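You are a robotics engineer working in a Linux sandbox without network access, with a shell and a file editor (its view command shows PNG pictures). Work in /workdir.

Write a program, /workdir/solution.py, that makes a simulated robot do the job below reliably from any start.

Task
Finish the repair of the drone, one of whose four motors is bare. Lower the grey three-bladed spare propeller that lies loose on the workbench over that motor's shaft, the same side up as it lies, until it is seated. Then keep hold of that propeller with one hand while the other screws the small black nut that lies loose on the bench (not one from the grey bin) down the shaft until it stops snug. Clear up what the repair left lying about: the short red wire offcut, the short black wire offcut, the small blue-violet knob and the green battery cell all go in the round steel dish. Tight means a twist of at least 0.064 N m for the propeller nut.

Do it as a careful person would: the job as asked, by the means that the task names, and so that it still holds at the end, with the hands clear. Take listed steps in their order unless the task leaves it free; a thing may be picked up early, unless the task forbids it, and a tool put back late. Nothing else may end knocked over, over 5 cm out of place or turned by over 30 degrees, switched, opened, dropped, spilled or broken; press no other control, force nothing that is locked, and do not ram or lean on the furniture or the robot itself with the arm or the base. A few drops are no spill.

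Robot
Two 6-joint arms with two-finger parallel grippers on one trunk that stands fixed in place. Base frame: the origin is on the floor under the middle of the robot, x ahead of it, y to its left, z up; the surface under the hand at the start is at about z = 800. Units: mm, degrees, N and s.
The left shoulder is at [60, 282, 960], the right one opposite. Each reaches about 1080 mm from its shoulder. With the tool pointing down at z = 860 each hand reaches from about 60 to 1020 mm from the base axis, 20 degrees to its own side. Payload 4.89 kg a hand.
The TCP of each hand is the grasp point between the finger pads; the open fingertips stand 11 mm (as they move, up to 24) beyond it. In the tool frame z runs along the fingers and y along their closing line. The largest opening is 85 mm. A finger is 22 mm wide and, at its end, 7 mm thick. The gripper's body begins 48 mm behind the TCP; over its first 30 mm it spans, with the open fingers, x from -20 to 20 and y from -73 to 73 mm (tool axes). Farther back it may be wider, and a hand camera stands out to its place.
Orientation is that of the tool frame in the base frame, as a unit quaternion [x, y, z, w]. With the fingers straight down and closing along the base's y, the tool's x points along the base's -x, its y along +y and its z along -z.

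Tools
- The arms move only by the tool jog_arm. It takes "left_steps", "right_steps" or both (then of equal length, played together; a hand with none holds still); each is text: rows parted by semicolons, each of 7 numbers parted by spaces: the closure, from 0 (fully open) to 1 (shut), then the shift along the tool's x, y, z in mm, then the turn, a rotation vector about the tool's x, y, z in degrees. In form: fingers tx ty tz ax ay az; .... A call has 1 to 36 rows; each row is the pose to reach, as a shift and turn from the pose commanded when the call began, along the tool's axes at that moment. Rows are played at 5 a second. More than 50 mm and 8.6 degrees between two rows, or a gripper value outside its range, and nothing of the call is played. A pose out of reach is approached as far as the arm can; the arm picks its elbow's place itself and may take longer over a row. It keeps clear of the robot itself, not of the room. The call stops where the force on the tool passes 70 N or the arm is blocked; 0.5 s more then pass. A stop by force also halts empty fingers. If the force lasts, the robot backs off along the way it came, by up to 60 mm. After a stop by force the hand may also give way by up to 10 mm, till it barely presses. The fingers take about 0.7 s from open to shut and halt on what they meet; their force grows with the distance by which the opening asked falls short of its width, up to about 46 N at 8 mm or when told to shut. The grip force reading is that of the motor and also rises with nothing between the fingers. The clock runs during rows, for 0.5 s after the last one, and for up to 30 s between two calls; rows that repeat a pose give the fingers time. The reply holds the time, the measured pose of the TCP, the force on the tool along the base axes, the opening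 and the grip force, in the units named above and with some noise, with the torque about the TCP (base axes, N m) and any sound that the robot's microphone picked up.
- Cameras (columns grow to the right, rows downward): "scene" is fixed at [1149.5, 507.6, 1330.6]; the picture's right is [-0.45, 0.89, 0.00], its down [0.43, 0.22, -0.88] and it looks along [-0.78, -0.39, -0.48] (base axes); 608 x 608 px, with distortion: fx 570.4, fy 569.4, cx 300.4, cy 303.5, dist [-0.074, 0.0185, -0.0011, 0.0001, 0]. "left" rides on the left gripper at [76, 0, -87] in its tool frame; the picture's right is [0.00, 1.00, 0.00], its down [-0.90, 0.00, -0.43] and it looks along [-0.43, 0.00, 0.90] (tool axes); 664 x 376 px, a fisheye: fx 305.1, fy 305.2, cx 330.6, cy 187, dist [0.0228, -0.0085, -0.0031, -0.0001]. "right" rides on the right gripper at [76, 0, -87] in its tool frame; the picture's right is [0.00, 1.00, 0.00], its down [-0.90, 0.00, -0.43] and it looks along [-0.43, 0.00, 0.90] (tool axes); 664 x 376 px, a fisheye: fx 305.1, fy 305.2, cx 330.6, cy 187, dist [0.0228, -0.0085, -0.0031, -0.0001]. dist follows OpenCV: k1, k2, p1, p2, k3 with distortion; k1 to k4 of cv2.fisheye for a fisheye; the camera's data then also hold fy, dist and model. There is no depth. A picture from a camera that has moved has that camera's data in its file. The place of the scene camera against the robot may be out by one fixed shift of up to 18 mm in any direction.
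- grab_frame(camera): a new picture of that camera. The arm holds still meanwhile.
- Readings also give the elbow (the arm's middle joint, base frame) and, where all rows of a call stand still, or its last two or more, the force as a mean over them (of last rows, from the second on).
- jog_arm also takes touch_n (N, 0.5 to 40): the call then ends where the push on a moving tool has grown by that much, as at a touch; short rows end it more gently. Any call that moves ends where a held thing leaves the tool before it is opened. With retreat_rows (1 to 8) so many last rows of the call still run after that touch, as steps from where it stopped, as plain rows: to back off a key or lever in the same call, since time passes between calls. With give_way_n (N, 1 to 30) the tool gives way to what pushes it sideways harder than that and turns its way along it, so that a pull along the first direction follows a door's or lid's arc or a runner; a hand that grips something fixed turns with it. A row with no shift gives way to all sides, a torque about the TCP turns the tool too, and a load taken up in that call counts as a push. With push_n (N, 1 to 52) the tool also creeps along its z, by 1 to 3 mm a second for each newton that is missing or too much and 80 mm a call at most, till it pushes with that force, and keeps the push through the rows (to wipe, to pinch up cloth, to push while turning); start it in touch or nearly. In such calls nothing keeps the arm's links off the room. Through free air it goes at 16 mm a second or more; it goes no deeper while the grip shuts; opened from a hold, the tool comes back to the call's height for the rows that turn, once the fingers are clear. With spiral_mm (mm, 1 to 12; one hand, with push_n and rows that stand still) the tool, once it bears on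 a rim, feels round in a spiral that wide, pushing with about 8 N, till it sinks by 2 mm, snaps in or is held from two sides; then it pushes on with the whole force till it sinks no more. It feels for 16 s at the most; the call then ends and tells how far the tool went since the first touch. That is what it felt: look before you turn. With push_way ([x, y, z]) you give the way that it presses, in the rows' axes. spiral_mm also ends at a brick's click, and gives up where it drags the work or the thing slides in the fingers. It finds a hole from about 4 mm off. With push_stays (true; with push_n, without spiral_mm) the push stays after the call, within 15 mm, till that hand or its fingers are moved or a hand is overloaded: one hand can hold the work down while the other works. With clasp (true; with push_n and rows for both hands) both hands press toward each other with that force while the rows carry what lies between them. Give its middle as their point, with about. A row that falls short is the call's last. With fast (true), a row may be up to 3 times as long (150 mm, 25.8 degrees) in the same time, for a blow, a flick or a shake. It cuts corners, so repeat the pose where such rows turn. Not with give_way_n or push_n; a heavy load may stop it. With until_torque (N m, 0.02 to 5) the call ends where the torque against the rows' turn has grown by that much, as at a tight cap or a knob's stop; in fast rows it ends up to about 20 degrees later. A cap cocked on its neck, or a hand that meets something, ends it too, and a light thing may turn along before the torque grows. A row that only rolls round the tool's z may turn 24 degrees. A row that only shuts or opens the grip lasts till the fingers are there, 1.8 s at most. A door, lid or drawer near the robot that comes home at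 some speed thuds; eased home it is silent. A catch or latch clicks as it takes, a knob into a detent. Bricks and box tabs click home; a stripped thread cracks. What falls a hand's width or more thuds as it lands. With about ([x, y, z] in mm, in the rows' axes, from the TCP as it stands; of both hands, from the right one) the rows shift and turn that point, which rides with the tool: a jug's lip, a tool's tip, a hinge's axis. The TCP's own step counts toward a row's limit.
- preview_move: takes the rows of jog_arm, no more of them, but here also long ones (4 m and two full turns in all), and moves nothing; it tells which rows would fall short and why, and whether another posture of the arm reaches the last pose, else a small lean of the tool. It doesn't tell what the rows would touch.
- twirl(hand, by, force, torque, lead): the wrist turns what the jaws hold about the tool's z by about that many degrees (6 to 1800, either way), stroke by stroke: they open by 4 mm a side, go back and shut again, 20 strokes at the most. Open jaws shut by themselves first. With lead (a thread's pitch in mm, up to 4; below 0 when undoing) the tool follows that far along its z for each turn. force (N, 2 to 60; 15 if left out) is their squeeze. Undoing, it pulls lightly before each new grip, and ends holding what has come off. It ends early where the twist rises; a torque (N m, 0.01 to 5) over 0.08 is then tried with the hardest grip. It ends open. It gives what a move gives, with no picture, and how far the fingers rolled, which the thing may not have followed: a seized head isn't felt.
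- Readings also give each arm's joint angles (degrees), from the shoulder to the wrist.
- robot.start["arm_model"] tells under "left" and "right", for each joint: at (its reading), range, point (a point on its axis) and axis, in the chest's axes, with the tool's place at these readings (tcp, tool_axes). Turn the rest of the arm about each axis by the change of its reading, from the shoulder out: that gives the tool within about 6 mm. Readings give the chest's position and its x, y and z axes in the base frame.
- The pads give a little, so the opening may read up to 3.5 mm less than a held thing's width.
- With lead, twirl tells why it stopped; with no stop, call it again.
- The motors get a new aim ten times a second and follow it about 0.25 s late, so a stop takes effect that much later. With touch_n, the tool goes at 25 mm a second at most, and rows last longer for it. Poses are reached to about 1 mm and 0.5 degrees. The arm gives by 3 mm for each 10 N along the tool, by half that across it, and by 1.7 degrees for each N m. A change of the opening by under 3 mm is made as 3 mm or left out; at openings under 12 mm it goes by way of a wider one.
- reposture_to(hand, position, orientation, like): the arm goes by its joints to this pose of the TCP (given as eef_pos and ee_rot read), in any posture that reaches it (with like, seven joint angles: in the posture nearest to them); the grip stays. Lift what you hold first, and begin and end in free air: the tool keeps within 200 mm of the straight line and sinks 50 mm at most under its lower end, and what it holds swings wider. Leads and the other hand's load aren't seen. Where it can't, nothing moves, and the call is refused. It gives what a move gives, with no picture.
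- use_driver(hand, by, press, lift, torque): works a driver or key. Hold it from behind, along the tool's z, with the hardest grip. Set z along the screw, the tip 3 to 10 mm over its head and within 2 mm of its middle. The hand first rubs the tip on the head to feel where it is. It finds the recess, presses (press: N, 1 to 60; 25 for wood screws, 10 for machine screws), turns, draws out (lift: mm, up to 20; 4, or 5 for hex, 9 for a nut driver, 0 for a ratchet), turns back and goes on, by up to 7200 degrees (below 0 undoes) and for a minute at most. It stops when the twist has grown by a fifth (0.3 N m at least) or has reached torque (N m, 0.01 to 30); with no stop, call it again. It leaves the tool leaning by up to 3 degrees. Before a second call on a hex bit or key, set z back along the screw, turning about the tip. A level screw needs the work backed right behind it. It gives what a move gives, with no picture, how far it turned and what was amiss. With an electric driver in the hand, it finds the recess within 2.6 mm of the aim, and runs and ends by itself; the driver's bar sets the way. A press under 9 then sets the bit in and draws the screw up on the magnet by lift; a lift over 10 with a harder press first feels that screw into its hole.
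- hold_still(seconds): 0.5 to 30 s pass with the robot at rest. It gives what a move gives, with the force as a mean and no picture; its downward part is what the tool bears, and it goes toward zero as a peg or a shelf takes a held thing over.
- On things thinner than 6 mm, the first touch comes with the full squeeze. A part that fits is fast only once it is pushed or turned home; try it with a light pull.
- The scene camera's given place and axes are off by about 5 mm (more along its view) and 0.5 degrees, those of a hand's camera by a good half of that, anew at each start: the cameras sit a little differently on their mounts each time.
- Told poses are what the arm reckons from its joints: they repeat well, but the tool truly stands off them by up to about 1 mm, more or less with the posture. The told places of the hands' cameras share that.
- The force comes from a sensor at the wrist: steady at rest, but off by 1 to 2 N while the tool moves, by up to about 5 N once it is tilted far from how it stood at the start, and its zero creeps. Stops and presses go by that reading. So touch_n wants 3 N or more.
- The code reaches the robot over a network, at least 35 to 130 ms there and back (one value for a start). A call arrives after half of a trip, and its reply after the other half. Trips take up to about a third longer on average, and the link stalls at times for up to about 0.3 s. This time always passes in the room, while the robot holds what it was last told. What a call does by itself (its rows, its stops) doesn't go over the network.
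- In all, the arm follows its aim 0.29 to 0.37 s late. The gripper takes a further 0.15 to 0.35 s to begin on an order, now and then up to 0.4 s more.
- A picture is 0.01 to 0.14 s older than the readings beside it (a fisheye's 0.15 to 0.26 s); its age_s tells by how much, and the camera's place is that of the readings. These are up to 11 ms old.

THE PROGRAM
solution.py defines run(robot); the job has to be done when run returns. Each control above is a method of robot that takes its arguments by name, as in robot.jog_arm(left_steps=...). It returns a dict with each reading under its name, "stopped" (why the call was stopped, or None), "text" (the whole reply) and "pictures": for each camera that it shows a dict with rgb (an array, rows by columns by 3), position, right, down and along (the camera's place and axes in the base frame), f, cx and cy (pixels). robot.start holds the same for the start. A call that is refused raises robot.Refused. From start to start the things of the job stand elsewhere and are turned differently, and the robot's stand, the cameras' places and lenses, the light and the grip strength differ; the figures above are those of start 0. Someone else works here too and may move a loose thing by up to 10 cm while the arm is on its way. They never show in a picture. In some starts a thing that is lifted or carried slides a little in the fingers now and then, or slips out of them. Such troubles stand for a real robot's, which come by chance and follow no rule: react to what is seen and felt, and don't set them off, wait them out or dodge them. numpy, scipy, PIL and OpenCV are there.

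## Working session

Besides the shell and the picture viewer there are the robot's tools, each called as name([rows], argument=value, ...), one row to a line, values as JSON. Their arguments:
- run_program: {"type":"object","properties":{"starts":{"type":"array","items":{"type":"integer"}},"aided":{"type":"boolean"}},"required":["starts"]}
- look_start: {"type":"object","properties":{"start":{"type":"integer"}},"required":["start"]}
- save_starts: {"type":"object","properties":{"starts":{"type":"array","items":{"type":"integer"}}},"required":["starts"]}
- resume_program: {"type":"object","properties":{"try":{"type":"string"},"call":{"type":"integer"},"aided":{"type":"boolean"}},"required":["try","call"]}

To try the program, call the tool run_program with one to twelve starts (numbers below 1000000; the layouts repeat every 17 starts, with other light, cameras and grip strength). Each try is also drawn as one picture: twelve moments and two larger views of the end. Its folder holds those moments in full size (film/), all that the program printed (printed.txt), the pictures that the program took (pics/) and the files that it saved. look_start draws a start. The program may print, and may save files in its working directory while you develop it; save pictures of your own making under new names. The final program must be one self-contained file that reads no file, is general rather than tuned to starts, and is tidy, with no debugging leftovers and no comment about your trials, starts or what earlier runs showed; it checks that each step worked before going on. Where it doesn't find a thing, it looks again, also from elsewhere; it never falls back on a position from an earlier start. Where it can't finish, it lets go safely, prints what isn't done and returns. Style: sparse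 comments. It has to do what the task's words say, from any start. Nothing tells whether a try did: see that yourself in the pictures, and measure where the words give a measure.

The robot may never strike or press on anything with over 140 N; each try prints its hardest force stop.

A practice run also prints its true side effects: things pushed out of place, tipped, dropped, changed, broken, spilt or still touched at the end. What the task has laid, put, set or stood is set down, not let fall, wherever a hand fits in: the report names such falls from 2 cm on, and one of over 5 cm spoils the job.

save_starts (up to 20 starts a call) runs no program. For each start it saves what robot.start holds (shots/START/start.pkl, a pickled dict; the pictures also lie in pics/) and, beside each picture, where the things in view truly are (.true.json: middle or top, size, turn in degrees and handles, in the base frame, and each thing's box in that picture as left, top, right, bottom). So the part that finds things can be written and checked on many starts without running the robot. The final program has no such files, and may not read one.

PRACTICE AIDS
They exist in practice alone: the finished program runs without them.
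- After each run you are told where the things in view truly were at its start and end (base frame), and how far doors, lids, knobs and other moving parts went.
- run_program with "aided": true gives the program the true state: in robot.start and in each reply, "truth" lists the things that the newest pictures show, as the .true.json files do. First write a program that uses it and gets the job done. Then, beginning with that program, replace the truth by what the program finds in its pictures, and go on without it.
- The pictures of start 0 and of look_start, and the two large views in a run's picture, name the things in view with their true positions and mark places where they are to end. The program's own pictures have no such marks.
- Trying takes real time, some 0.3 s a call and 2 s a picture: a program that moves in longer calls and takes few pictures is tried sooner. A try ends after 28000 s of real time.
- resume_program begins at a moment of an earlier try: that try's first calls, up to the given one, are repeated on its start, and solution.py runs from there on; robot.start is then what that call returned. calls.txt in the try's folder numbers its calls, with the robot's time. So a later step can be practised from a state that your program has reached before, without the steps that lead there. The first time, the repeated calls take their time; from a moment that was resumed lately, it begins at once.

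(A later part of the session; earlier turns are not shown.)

View /workdir/v/sheet0.png

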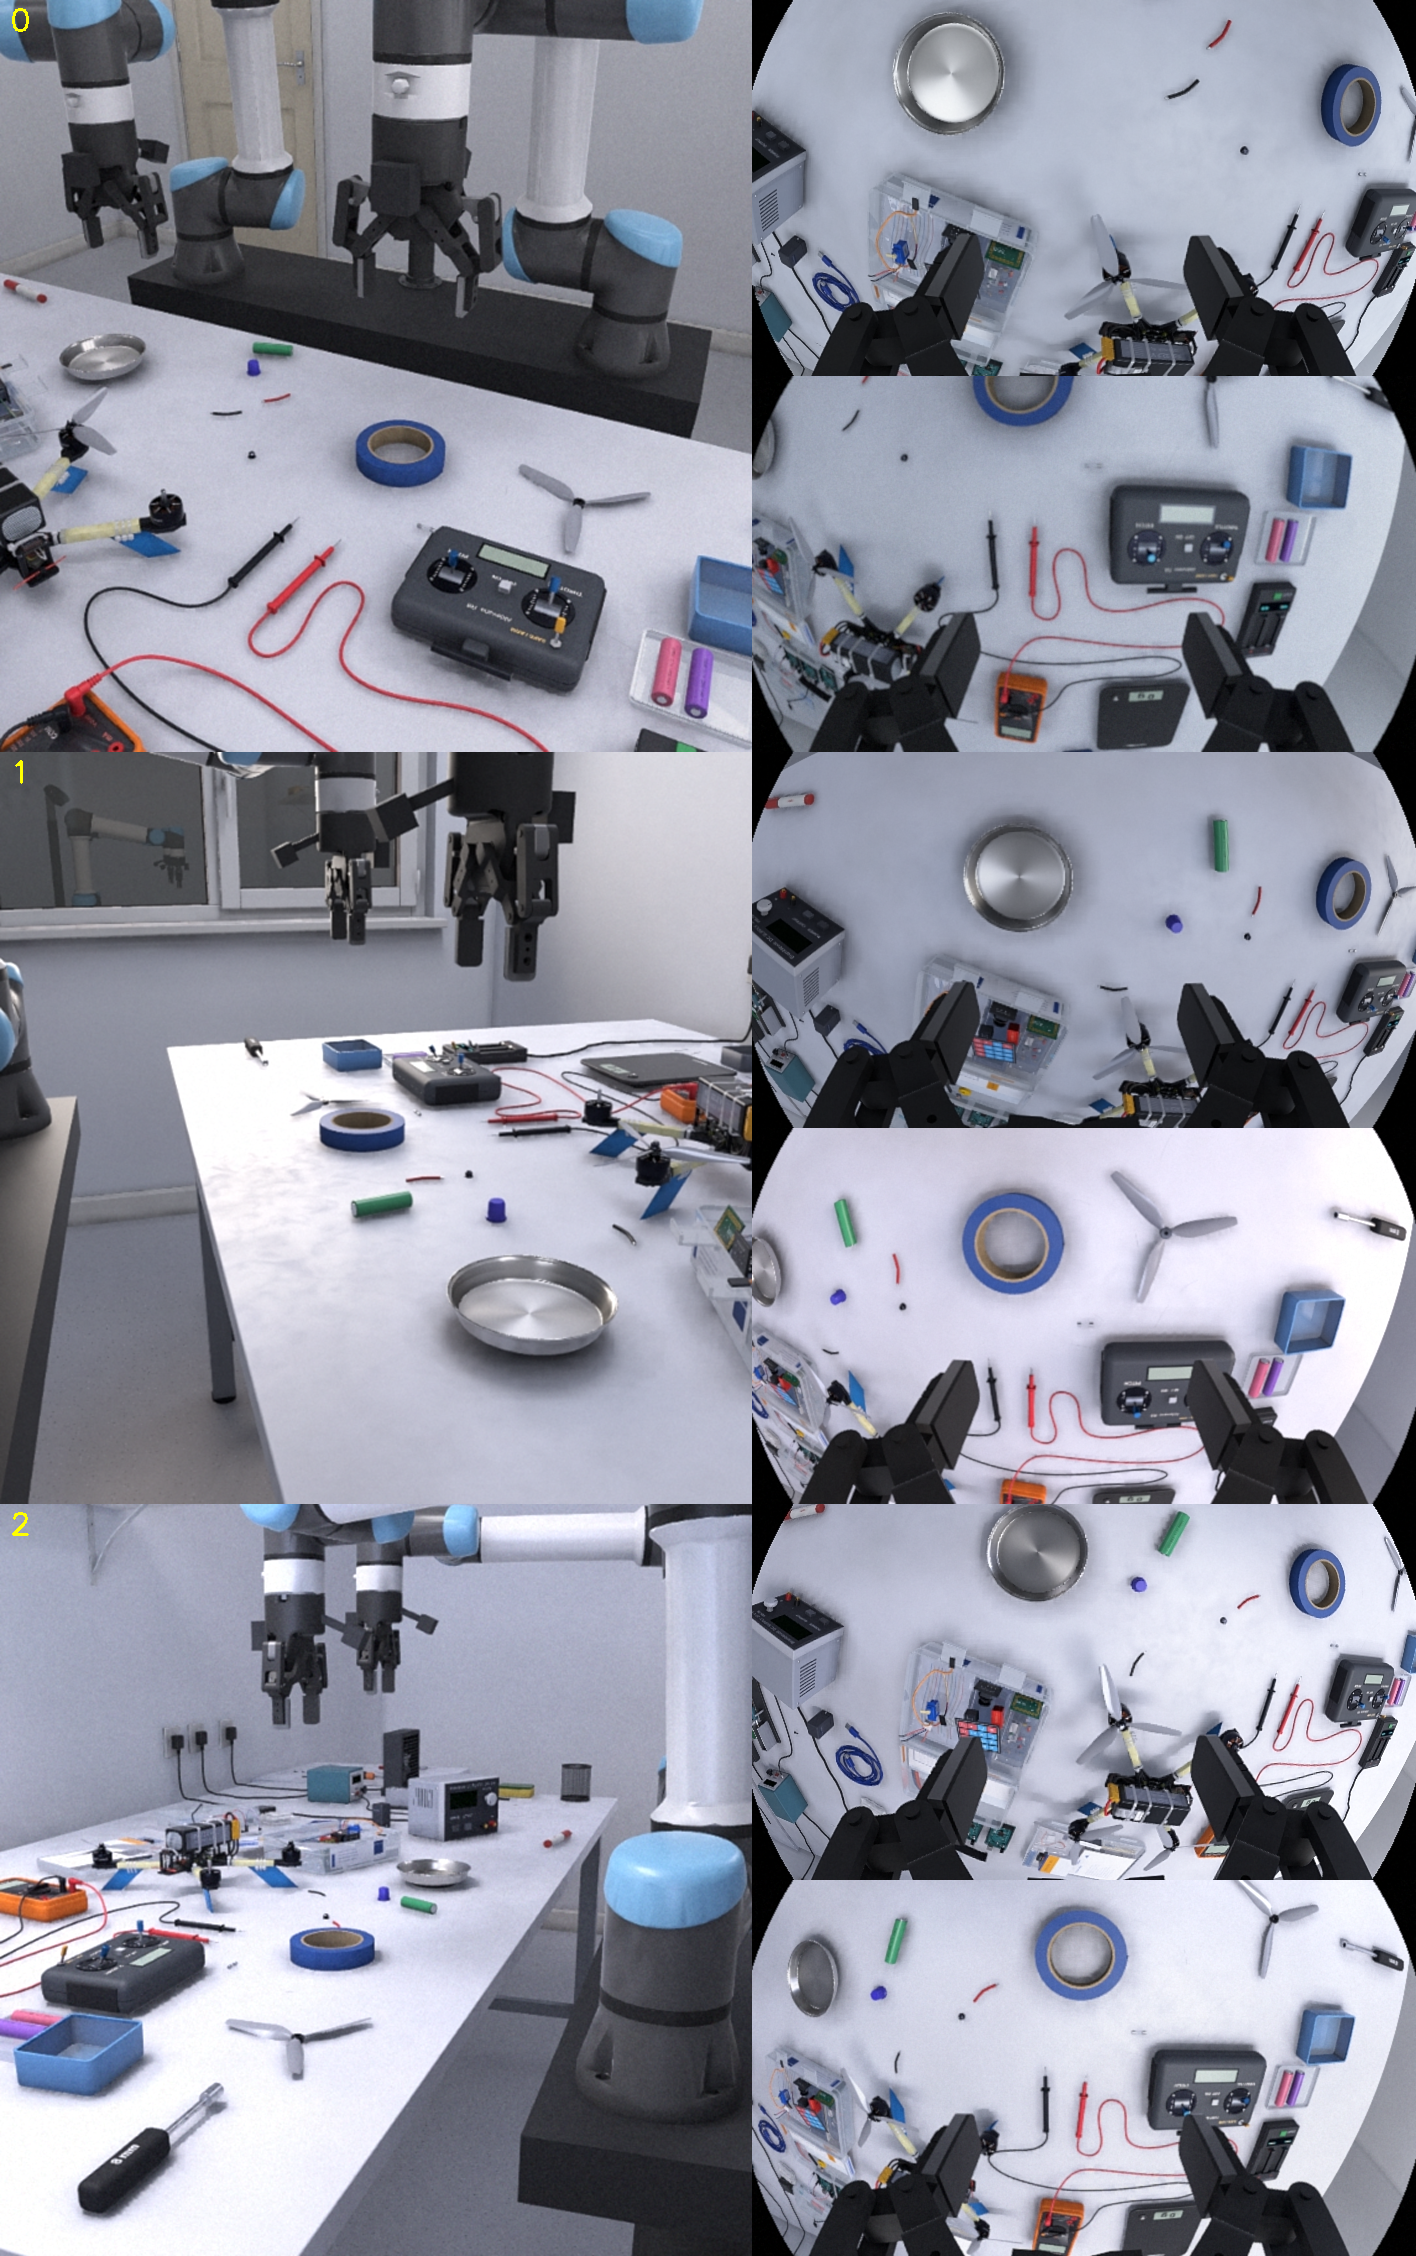

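View /workdir/v/sheet3.png

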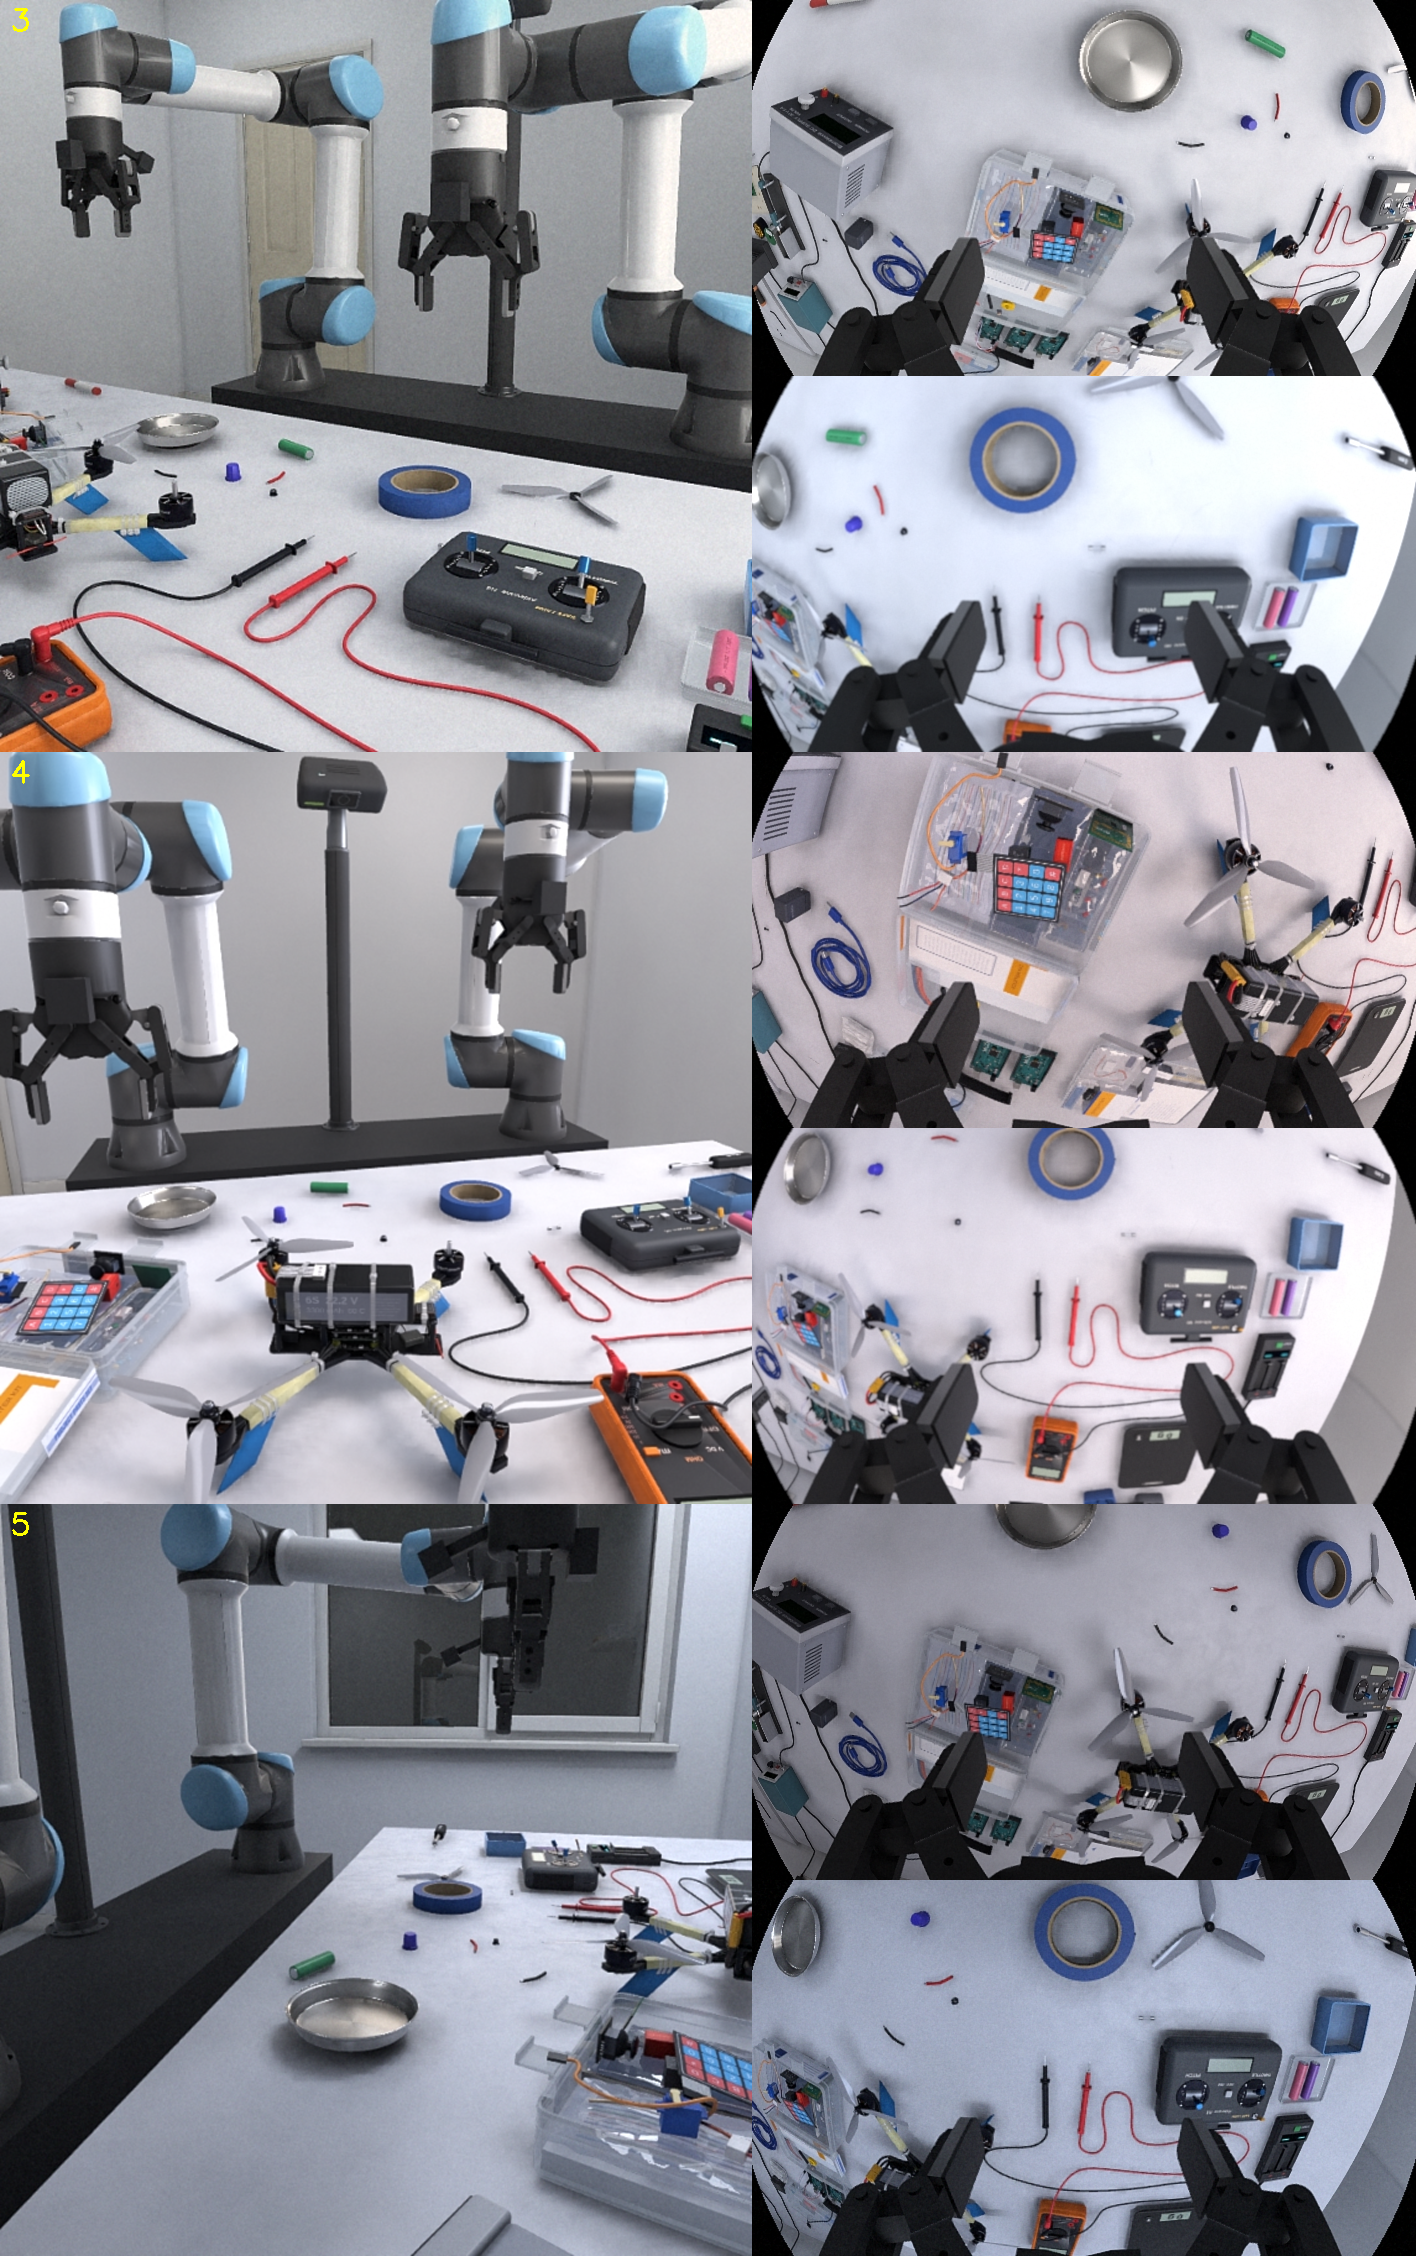

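```bash
cd /workdir; cat > dev/sheet2.py <<'E'
import pickle,cv2,numpy as np,json
ims=[]
for s in range(6,17):
    d=pickle.load(open(f'shots/{s}/start.pkl','rb'))
    im=d['pictures']['left']['rgb'].copy()
    cv2.putText(im,str(s),(10,30),0,1,(255,255,0),2)
    ims.append(im)
ims.append(ims[0]*0)
cv2.imwrite('v/a.png',np.vstack([np.hstack(ims[i:i+3]) for i in range(0,12,3)])[...,::-1])
import collections
names=collections.Counter()
for s in range(17):
    for c in ['scene','left','right']:
        for t in json.load(open(f'shots/{s}/pics/000_{c}.true.json'))['things']:
            names[t['name']]+=1
            if 'nut' in t['name'] and t['centre'][2]<850: print(s,c,t)
print(names)
E
python3 dev/sheet2.py
```

```text
Counter({'wire offcut': 102, 'deep kit box catch': 84, 'drone motor': 72, 'lithium cell': 54, 'clockwise spare propeller': 51, 'steel parts dish': 51, 'control knob': 51, 'propeller nut': 36, 'anticlockwise propeller': 36, 'pitch stick': 36, 'joystick module': 33, 'servo plug': 30, 'radio power switch': 24, 'masking tape': 21, 'glass fuse': 21, 'throttle stick': 21, 'radio transmitter': 18, 'thumb stick': 15, 'buzzer': 12, 'arming switch': 12, 'sensor board': 9, 'relay': 6, 'membrane keypad': 3, 'red battery lead': 3, 'antistatic packet': 3, 'sensor packet': 3, 'test probe': 3, 'servo lead': 3, 'servo horn': 3})
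```

View /workdir/v/a.png

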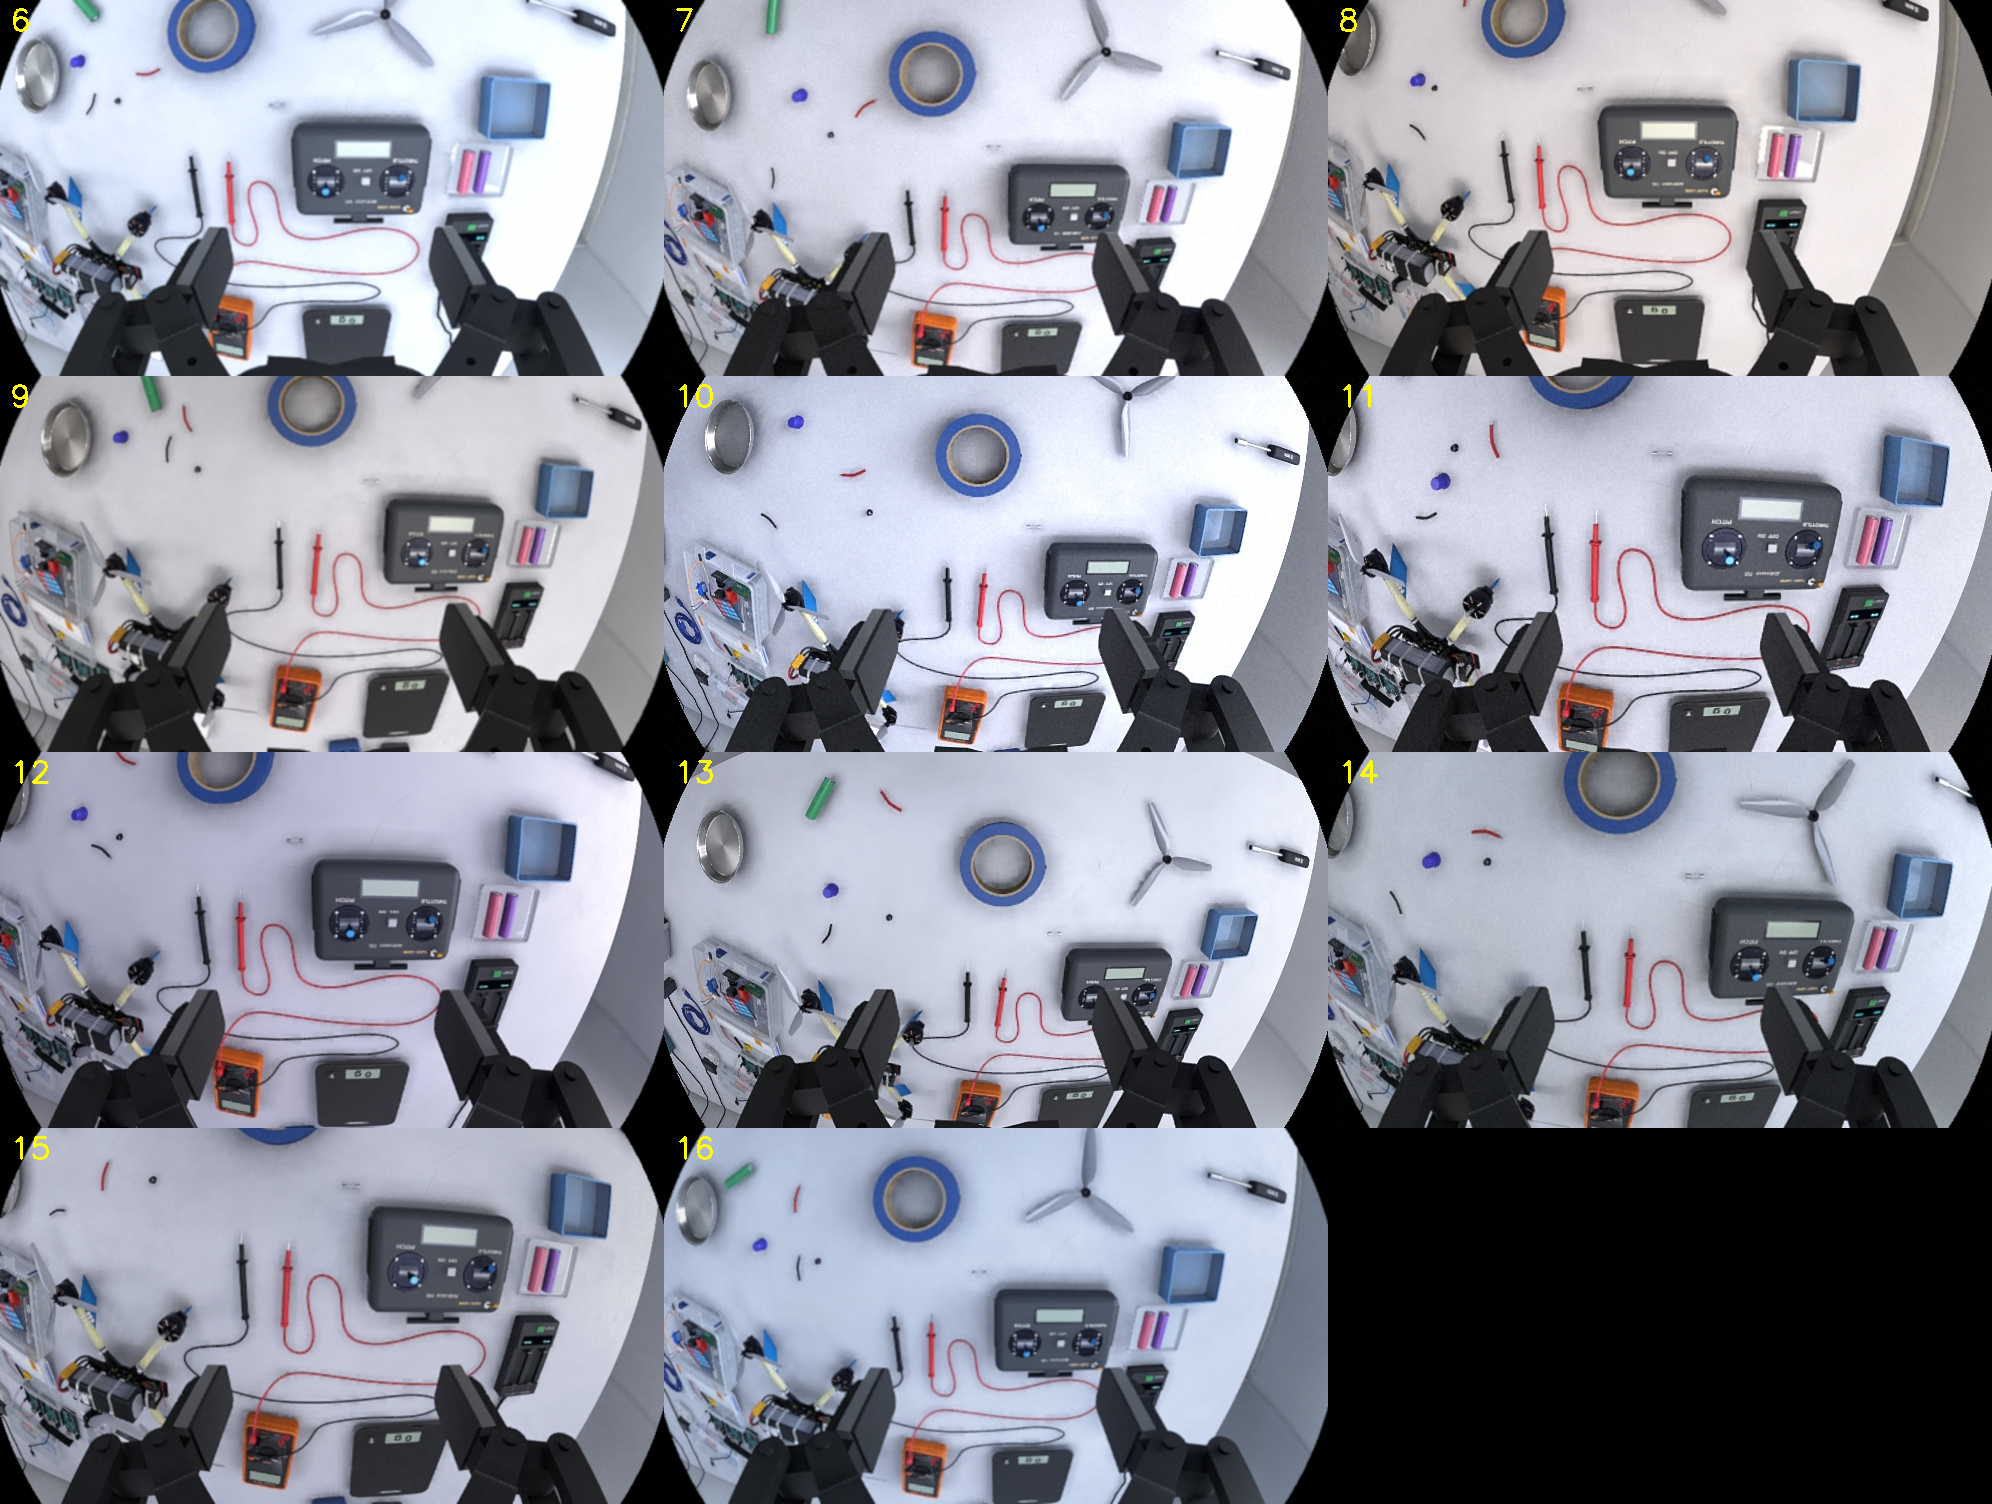

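```bash
cd /workdir; cat > dev/base.py <<'E'
import numpy as np, cv2, pickle, time
from scipy.spatial.transform import Rotation as Rot

def down(yaw=0.0, tilt=0.0):
    """yaw about base z; tilt leans the fingers towards the tool's -x (away from the camera)."""
    R0=np.diag([-1.0,1.0,-1.0])
    return Rot.from_euler('z',yaw,degrees=True).as_matrix()@R0@Rot.from_euler('y',-tilt,degrees=True).as_matrix()

class Bot:
    def __init__(s,robot):
        s.r=robot; s.last=robot.start; s.cl={'left':0.0,'right':0.0}; s.shots=[]
        for h in s.cl:
            s.cl[h]=float(np.clip(1-s.last[h+'_opening']/85,0,1))
            if s.last[h+'_grasp_force']>10: s.cl[h]=1.0
    def pose(s,h):
        return np.array(s.last[h+'_eef_pos'],float),Rot.from_quat(s.last[h+'_ee_rot']).as_matrix()
    def jog(s,h,rows,**kw):
        txt=';'.join(' '.join('%.3f'%v for v in r) for r in rows)
        s.last=s.r.jog_arm(**{h+'_steps':txt},**kw); s.cl[h]=rows[-1][0]
        return s.last
    def move(s,h,p=None,R=None,cl=None,mm=45,deg=8,hold=0,**kw):
        p0,R0=s.pose(h)
        p=p0 if p is None else np.array(p,float); R=R0 if R is None else R
        cl=s.cl[h] if cl is None else cl
        while True:
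            p0,R0=s.pose(h)
            t=R0.T@(p-p0); w=Rot.from_matrix(R0.T@R).as_rotvec(degrees=True)
            n=max(1,int(np.ceil(max(np.linalg.norm(t)/mm,np.linalg.norm(w)/deg))))
            rows=[[cl,*(t*i/n),*(w*i/n)] for i in range(1,n+1)]
            rows+=rows[-1:]*hold
            r=s.jog(h,rows[:36],**kw)
            if len(rows)<=36 or r['stopped']: break
        return r
    def grip(s,h,cl,n=1):
        return s.jog(h,[[cl,0,0,0,0,0,0]]*n)
    def look(s,c,tag=''):
        r=s.r.grab_frame(camera=c)
        p=r['pictures'][c]; s.shots.append(dict(p,tag=tag,cam=c,read={k:v for k,v in r.items() if k not in('pictures',)}))
        return p
    def save(s):
        pickle.dump(s.shots,open('shots.pkl','wb'))
    def st(s,h,tag=''):
        r=s.last
        print(tag,h,r['clock'],r[h+'_eef_pos'],'F',r[h+'_force'],'T',r[h+'_wrist_torque'],'op',r[h+'_opening'],'gf',r[h+'_grasp_force'],'j',r[h+'_joint angles'],r['stopped'])
E
cat > dev/e1.py <<'E'
def run(robot):
    b=Bot(robot)
    r=b.move('left',[481,427,900],down(0)); print(r['text']); print(r.keys(), r['pictures'].keys())
    b.look('left','prop')
    print(b.shots[-1]['read'])
    b.move('left',[500,427,850],down(0)); b.look('left','prop')
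    b.move('left',[481,427,850],down(0,30)); b.look('left','prop')
    b.move('left',[481,427,950],down(0))
    b.move('right',[570,25,900],down(0)); b.look('right','nut')
    b.move('right',[590,25,830],down(0)); b.look('right','nut')
    b.move('right',[540,100,860],down(0),cl=1.0,hold=3); b.st('right','shut'); b.look('right','shut')
    for cl in (1.0,0.85,0.7,0.5,0.0):
        b.move('right',[560,70,835],down(0),cl=cl,hold=3); b.st('right','cl %.2f'%cl)
        b.move('right',[560,70,800],mm=2,touch_n=4); b.st('right','touch')
        b.move('right',[560,70,840])
    b.move('right',[600,50,950],down(0),cl=0)
    b.move('right',[752,77,950],down(0)); b.look('right','motor')
    b.move('right',[772,77,905],down(0)); b.look('right','motor')
    print(b.shots[-1]['read'].get('truth'))
    b.move('right',[752,77,930],down(0,30))
    b.move('right',[740,77,905],down(0,30)); b.look('right','motor')
    b.move('right',[752,77,950],down(0))
    b.move('right',[701,-110,950],down(0))
    b.move('right',[711,-110,915],down(0)); b.look('right','other')
    b.move('right',[701,-110,950],down(0))
    b.save()
E
cat dev/base.py dev/e1.py > solution.py
```

```text
(no output)
```

run_program(starts=[0], aided=true)

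```text
start 0: the program ran to its end; ended at 49 s after 41 calls; force stops 0; side effects: none; picture: runs/002_start0/film.png
truly, at the start (base frame, mm): drone motor middle [752.0, 77.0, 859.0], turned to 0.0 degrees (shut 0.0, open 360.0); clockwise spare propeller middle [481.0, 427.0, 805.0], turned -15.0 degrees; lithium cell middle [319.0, -85.0, 809.0], turned 17.0 degrees; steel parts dish middle [481.0, -291.0, 815.0], turned -122.0 degrees; control knob middle [386.0, -76.0, 810.0], turned -37.0 degrees; wire offcut middle [436.0, 1.0, 802.0], turned -35.0 degrees; wire offcut middle [503.0, -39.0, 802.0], turned -57.0 degrees; propeller nut middle [701.0, -110.0, 879.0], turned 180.0 degrees; deep kit box catch middle [635.0, -254.0, 854.0], turned to 90.0 degrees (shut 0.0, open 90.0); anticlockwise propeller middle [692.0, -97.0, 873.0], turned 180.0 degrees; drone motor middle [701.0, -110.0, 859.0], turned to -0.0 degrees (shut 0.0, open 360.0); pitch stick middle [688.0, 364.0, 861.0], turned to 0.0 degrees (shut -28.0, open 28.0); joystick module middle [662.0, -294.0, 851.0], turned 67.0 degrees; sensor board middle [681.0, -239.0, 833.0], turned -113.0 degrees; deep kit box catch middle [601.0, -335.0, 854.0], turned to 90.0 degrees (shut 0.0, open 90.0); servo plug middle [616.0, -338.0, 857.0], turned 167.0 degrees
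truly, at the end (base frame, mm): drone motor middle [752.0, 77.0, 859.0], turned to 0.0 degrees (shut 0.0, open 360.0); clockwise spare propeller middle [481.0, 427.0, 805.0], turned -15.0 degrees; lithium cell middle [319.0, -85.0, 809.0], turned 17.0 degrees; steel parts dish middle [481.0, -291.0, 815.0], turned -122.0 degrees; control knob middle [386.0, -76.0, 810.0], turned -37.0 degrees; wire offcut middle [436.0, 1.0, 802.0], turned -35.0 degrees; wire offcut middle [503.0, -39.0, 802.0], turned -57.0 degrees; propeller nut middle [701.0, -110.0, 879.0], turned 180.0 degrees; anticlockwise propeller middle [692.0, -97.0, 873.0], turned 180.0 degrees; drone motor middle [701.0, -110.0, 859.0], turned to -0.0 degrees (shut 0.0, open 360.0); drone battery plug middle [811.0, -117.0, 897.0], turned 166.0 degrees; black battery lead middle [823.0, -118.0, 915.0]; drone power socket middle [811.0, -117.0, 885.0], turned 166.0 degrees; red battery lead middle [826.0, -125.0, 913.0]; black power lead middle [816.0, -100.0, 858.0]; brown power lead middle [816.0, -105.0, 855.0]
truly, parts that move: drone motor turns from 0 (shut) to 360 (open) degrees: 0 at the start, 0 to 0 on the way, 0 at the end; deep kit box catch turns from 0 (shut) to 90 (open) degrees: 90 at the start, 90 to 90 on the way, 90 at the end; drone motor turns from 0 (shut) to 360 (open) degrees: -0 at the start, -0 to -0 on the way, -0 at the end; pitch stick turns from -28 (shut) to 28 (open) degrees: 0 at the start, 0 to 0 on the way, 0 at the end; deep kit box catch turns from 0 (shut) to 90 (open) degrees: 90 at the start, 90 to 90 on the way, 90 at the end; drone motor turns from 0 (shut) to 360 (open) degrees: 0 at the start, 0 to 0 on the way, 0 at the end; throttle stick turns from -28 (shut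) to 28 (open) degrees: -28 at the start, -28 to -28 on the way, -28 at the end; radio power switch slides from 0 (shut) to 8 (open) mm: -0 at the start, -0 to -0 on the way, -0 at the end
r along as the tool got
[{'name': 'drone motor', 'centre': [752.0, 77.0, 859.0], 'moves': 'turns', 'axis': [0.0, 0.0, -1.0], 'pivot': [752.0, 77.0, 851.0], 'now': 0.0, 'shut_open': [0.0, 360.0]}, {'name': 'clockwise spare propeller', 'centre': [481.0, 427.0, 805.0], 'size': [157.0, 148.0, 10.0], 'yaw': -15.0, 'tilt': 0, 'foot_top_z': [800.0, 810.0]}, {'name': 'lithium cell', 'centre': [319.0, -85.0, 809.0], 'size': [18.0, 65.0, 18.0], 'yaw': 17.0, 'tilt': 0, 'foot_top_z': [800.0, 818.0]}, {'name': 'steel parts dish', 'centre': [481.0, -291.0, 815.0], 'size': [130.0, 127.0, 30.0], 'yaw': -122.0, 'tilt': 0, 'foot_top_z': [800.0, 830.0]}, {'name': 'control knob', 'centre': [386.0, -76.0, 810.0], 'size': [21.0, 21.0, 20.0], 'yaw': -37.0, 'tilt': 0, 'foot_top_z': [800.0, 820.0]}, {'name': 'wire offcut', 'centre': [436.0, 1.0, 802.0], 'size': [41.0, 10.0, 5.0], 'yaw': -35.0, 'tilt': 0, 'foot_top_z': [800.0, 805.0]}, {'name': 'wire offcut', 'centre': [503.0, -39.0, 802.0], 'size': [41.0, 10.0, 5.0], 'yaw': -57.0, 'tilt': 0, 'foot_top_z': [800.0, 805.0]}, {'name': 'test probe', 'centre': [706.0, 165.0, 805.0], 'size': [118.0, 14.0, 10.0], 'yaw': 177.0, 'tilt': 0, 'foot_top_z': [800.0, 810.0]}, {'name': 'quadcopter drone', 'centre': [850.0, -48.0, 858.0], 'size': [296.0, 227.0, 117.0], 'yaw': 166.0, 'tilt': 0, 'foot_top_z': [800.0, 917.0]}, {'name': 'test probe', 'centre': [716.0, 221.0, 805.0], 'size': [118.0, 14.0, 10.0], 'yaw': 174.0, 'tilt': 0, 'foot_top_z': [800.0, 810.0]}, {'name': 'black power lead', 'centre': [816.0, -100.0, 858.0], 'corners': [[812.0, -114.0, 877.0], [827.0, -79.0, 848.0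], [827.0, -79.0, 848.0], [812.0, -114.0, 872.0]], 'top_z': 877.0}, {'name': 'brown power lead', 'centre': [816.0, -105.0, 855.0], 'corners': [[808.0, -120.0, 872.0], [833.0, -80.0, 848.0], [833.0, -80.0, 848.0], [807.0, -118.0, 862.0]], 'top_z': 877.0}, {'name': 'drone battery plug', 'centre': [811.0, -117.0, 897.0], 'size': [12.0, 17.0, 22.0], 'yaw': 166.0, 'tilt': 0, 'foot_top_z': [886.0, 909.0]}, {'name': 'drone power socket', 'centre': [811.0, -117.0, 885.0], 'size': [12.0, 17.0, 16.0], 'yaw': 166.0, 'tilt': 0, 'foot_top_z': [877.0, 893.0]}, {'name': 'black battery lead', 'centre': [823.0, -118.0, 915.0], 'corners': [[814.0, -118.0, 915.0], [828.0, -120.0, 918.0], [830.0, -113.0, 904.0], [812.0, -116.0, 910.0]], 'top_z': 923.0}, {'name': 'propeller nut', 'centre': [701.0, -110.0, 879.0], 'size': [10.0, 9.0, 7.0], 'yaw': 180.0, 'tilt': 0, 'foot_top_z': [876.0, 883.0]}]
```

```bash
cd /workdir; ls runs/002_start0 runs/002_start0/pics runs/002_start0/film; cut -c1-900 runs/002_start0/printed.txt | grep -v "^\[{" ; head -c 1500 runs/002_start0/calls.txt
```

```text
runs/002_start0:
calls.txt
film
film.png
pics
printed.txt
shots.pkl
solution.py

runs/002_start0/film:
00_0s.png
01_5s.png
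02_10s.png
03_10s.png
04_16s.png
05_21s.png
06_27s.png
07_36s.png
08_41s.png
09_41s.png
10_47s.png
11_49s.png

runs/002_start0/pics:
000_left.json
000_left.png
000_right.json
000_right.png
000_scene.json
000_scene.png
002_left.json
002_left.png
004_left.json
004_left.png
007_left.json
007_left.png
010_right.json
010_right.png
012_right.json
012_right.png
015_right.json
015_right.png
037_right.json
037_right.png
040_right.json
040_right.png
043_right.json
043_right.png
048_right.json
048_right.png
clock: 2.1
left_eef_pos: [480.5, 427.2, 899.2]
left_ee_rot: [0.001, 1.0, -0.002, 0.002]
left_force: [0.1, -0.3, -0.5]
left_wrist_torque: [0.05, 0.01, 0.01]
left_opening: 85.0
left_grasp_force: 0.0
left_joint angles: [-19.7, -1.3, 0.0, 129.7, 128.6, 89.7, -19.8]
left_elbow: [53.0, 410.1, 1385.1]
right_eef_pos: [540.0, -149.4, 1042.9]
right_ee_rot: [0.001, 1.0, 0.0, 0.0]
right_force: [0.3, -0.3, -1.1]
right_wrist_torque: [0.06, 0.03, 0.0]
right_opening: 85.0
right_grasp_force: 0.2
right_joint angles: [15.3, 7.4, 0.0, 96.9, 104.3, 90.0, 15.4]
right_elbow: [110.9, -399.1, 1380.9]
left joints allow a turn about the tool's z of: [150.0, -190.0]
chest position: [0.0, -0.1, 959.9]
chest axes: [[1.0, 0.0001, 0.0], [-0.0001, 1.0, 0.0], [0.0, 0.0, 1.0]]
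dict_keys(['stopped', 'text', 'clock', 'left_eef_pos', 'left_ee_rot', 'left_force', 'left_wrist_torque', 'left_opening', 'left_grasp_force', 'left_joint angles', 'left_elbow', 'right_eef_pos', 'right_ee_rot', 'right_force', 'right_wrist_torque', 'right_opening', 'right_grasp_force', 'right_joint angles', 'right_elbow', "left joints allow a turn about the tool's z of", 'chest position', 'chest axes', 'truth', 'pictures']) dict_keys([])
{'stopped': None, 'text': 'taken', 'taken': '', 'truth': [{'name': 'drone motor', 'centre': [752.0, 77.0, 859.0], 'moves': 'turns', 'axis': [0.0, 0.0, -1.0], 'pivot': [752.0, 77.0, 851.0], 'now': 0.0, 'shut_open': [0.0, 360.0]}, {'name': 'clockwise spare propeller', 'centre': [481.0, 427.0, 805.0], 'size': [157.0, 148.0, 10.0], 'yaw': -15.0, 'tilt': 0, 'foot_top_z': [800.0, 810.0]}, {'name': 'lithium cell', 'centre': [319.0, -85.0, 809.0], 'size': [18.0, 65.0, 18.0], 'yaw': 17.0, 'tilt': 0, 'foot_top_z': [800.0, 818.0]}, {'name': 'steel parts dish', 'centre': [481.0, -291.0, 815.0], 'size': [130.0, 127.0, 30.0], 'yaw': -122.0, 'tilt': 0, 'foot_top_z': [800.0, 830.0]}, {'name': 'control knob', 'centre': [386.0, -76.0, 810.0], 'size': [21.0, 21.0, 20.0], 'yaw': -37.0, 'tilt': 0, 'foot_top_z': [800.0, 820.0]}, {'name': 'wire offcut', 'centre': [436.0, 1.0, 802.0], 'size': [41.0, 10.0, 5.0],
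shut right 12.0 [539.4, 99.5, 861.1] F [0.3, -0.4, -0.7] T [0.05, 0.04, 0.0] op 0.0 gf 34.4 j [36.4, 36.9, 0.0, 83.3, 120.3, 90.2, 36.5] None
cl 1.00 right 13.7 [560.2, 70.4, 834.3] F [0.0, -0.2, -0.4] T [0.01, 0.0, 0.01] op 0.0 gf 34.6 j [33.3, 38.0, 0.0, 85.9, 124.0, 89.7, 33.4] None
touch right 15.8 [560.7, 70.9, 823.8] F [-0.2, 0.1, 0.1] T [-0.03, 0.0, 0.01] op 0.0 gf 34.4 j [33.3, 38.9, 0.0, 86.2, 125.1, 89.7, 33.5] stopped in row 8 (right hand): the force on the tool changed by as much as was asked; the commanded pose now lies on the row's line, as far along as the tool got
cl 0.85 right 18.3 [559.7, 69.4, 835.0] F [0.1, -0.7, -0.3] T [0.11, 0.03, 0.0] op 12.9 gf 0.0 j [33.4, 38.1, 0.0, 85.5, 123.1, 90.2, 33.0] None
touch right 20.5 [560.3, 69.5, 825.1] F [0.2, -0.6, -0.5] T [0.07, 0.04, 0.01] op 12.9 gf 0.0 j [33.4, 38.9, 0.0, 85.8, 124.2, 90.2, 33.0] stopped in row 8 (right hand): the force on the tool changed by as much as was asked; the commanded pose now lies on the row's line, as far along as the tool got
cl 0.70 right 22.9 [560.2, 69.5, 835.3] F [-0.4, 0.3, -0.2] T [-0.05, -0.05, -0.01] op 25.9 gf 0.0 j [33.4, 37.9, 0.0, 85.9, 123.9, 90.2, 33.5] None
touch right 24.6 [560.6, 69.9, 830.6] F [-0.2, -0.5, 0.5] T [0.02, -0.03, 0.0] op 25.9 gf 0.1 j [33.4, 38.4, 0.0, 85.9, 124.3, 90.3, 33.6] stopped in row 5 (right hand): the force on the tool changed by as much as was asked; the commanded pose now lies on the row's line, as far along as the tool got
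cl 0.50 right 27.0 [560.6, 69.9, 834.8] F [0.2, -0.8, -0.5] T [0.11, 0.05, 0.02] op 42.7 gf 0.2 j [33.2, 37.9, 0.0, 86.0, 124.1, 89.7, 33.4] None
touch right 28.8 [560.6, 70.0, 829.0] F [-0.7, -0.8, 0.0] T [0.07, -0.07, 0.0] op 42.7 gf 0.1 j [33.3, 38.4, 0.0, 86.1, 124.6, 89.8, 33.4] stopped in row 6 (right hand): the force on the tool changed by as much as was asked; the commanded pose now lies on the row's line, as far along as the tool got
cl 0.00 right 31.8 [559.8, 70.3, 835.2] F [0.4, -0.5, -0.6] T [0.06, 0.07, 0.0] op 85.0 gf 0.0 j [33.5, 38.0, 0.0, 85.8, 123.8, 90.1, 33.6] None
touch right 35.5 [560.3, 70.4, 811.0] F [0.1, -0.8, 0.4] T [0.12, 0.03, -0.01] op 85.0 gf 0.1 j [33.4, 39.9, 0.0, 86.6, 126.5, 90.1, 33.6] stopped in row 15 (right hand): the force on the tool changed by as much as was asked; the commanded pose now lies on the row's line, as far along as the tool got
1 2.1 s jog_arm
2 2.2 s grab_frame
3 3.4 s jog_arm
4 3.5 s grab_frame
5 5.0 s jog_arm
6 5.1 s grab_frame
7 6.8 s jog_arm
8 8.7 s jog_arm
9 8.8 s grab_frame
10 10.0 s jog_arm
11 10.1 s grab_frame
12 12.0 s jog_arm
13 12.1 s grab_frame
14 13.7 s jog_arm
15 15.8 s jog_arm
16 16.7 s jog_arm
17 18.3 s jog_arm
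18 20.5 s jog_arm
19 21.4 s jog_arm
20 22.9 s jog_arm
21 24.6 s jog_arm
22 25.5 s jog_arm
23 27.0 s jog_arm
24 28.8 s jog_arm
25 29.7 s jog_arm
26 31.8 s jog_arm
27 35.5 s jog_arm
28 36.5 s jog_arm
29 37.8 s jog_arm
30 39.3 s jog_arm
31 39.4 s grab_frame
32 40.6 s jog_arm
33 40.7 s grab_frame
34 42.3 s jog_arm
35 43.5 s jog_arm
36 43.6 s grab_frame
37 45.1 s jog_arm
38 46.8 s jog_arm
39 47.8 s jog_arm
40 47.9 s grab_frame
41 48.8 s jog_arm
```

```bash
cd /workdir; cat > dev/mont.py <<'E'
import sys,pickle,cv2,numpy as np
# usage: mont.py shots.pkl out cols scale [x0,y0,x1,y1] idx...
S=pickle.load(open(sys.argv[1],'rb')); cols=int(sys.argv[3]); sc=float(sys.argv[4])
crop=None if sys.argv[5]=='-' else [int(v) for v in sys.argv[5].split(',')]
idx=[int(v) for v in sys.argv[6:]] or range(len(S))
ims=[]
for i in idx:
    im=S[i]['rgb']
    if crop: im=im[crop[1]:crop[3],crop[0]:crop[2]]
    im=cv2.resize(im,None,fx=sc,fy=sc,interpolation=cv2.INTER_CUBIC).copy()
    cv2.putText(im,f"{i} {S[i].get('tag','')}",(4,16),0,0.55,(255,0,0),2); ims.append(im)
H=max(i.shape[0] for i in ims); W=max(i.shape[1] for i in ims)
ims=[np.pad(i,((0,H-i.shape[0]),(0,W-i.shape[1]),(0,0))) for i in ims]
while len(ims)%cols: ims.append(ims[0]*0)
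cv2.imwrite(sys.argv[2],np.vstack([np.hstack(ims[i:i+cols]) for i in range(0,len(ims),cols)])[...,::-1])
E
python3 dev/mont.py runs/002_start0/shots.pkl v/a.png 2 1.0 -
```

```text
(no output)
```

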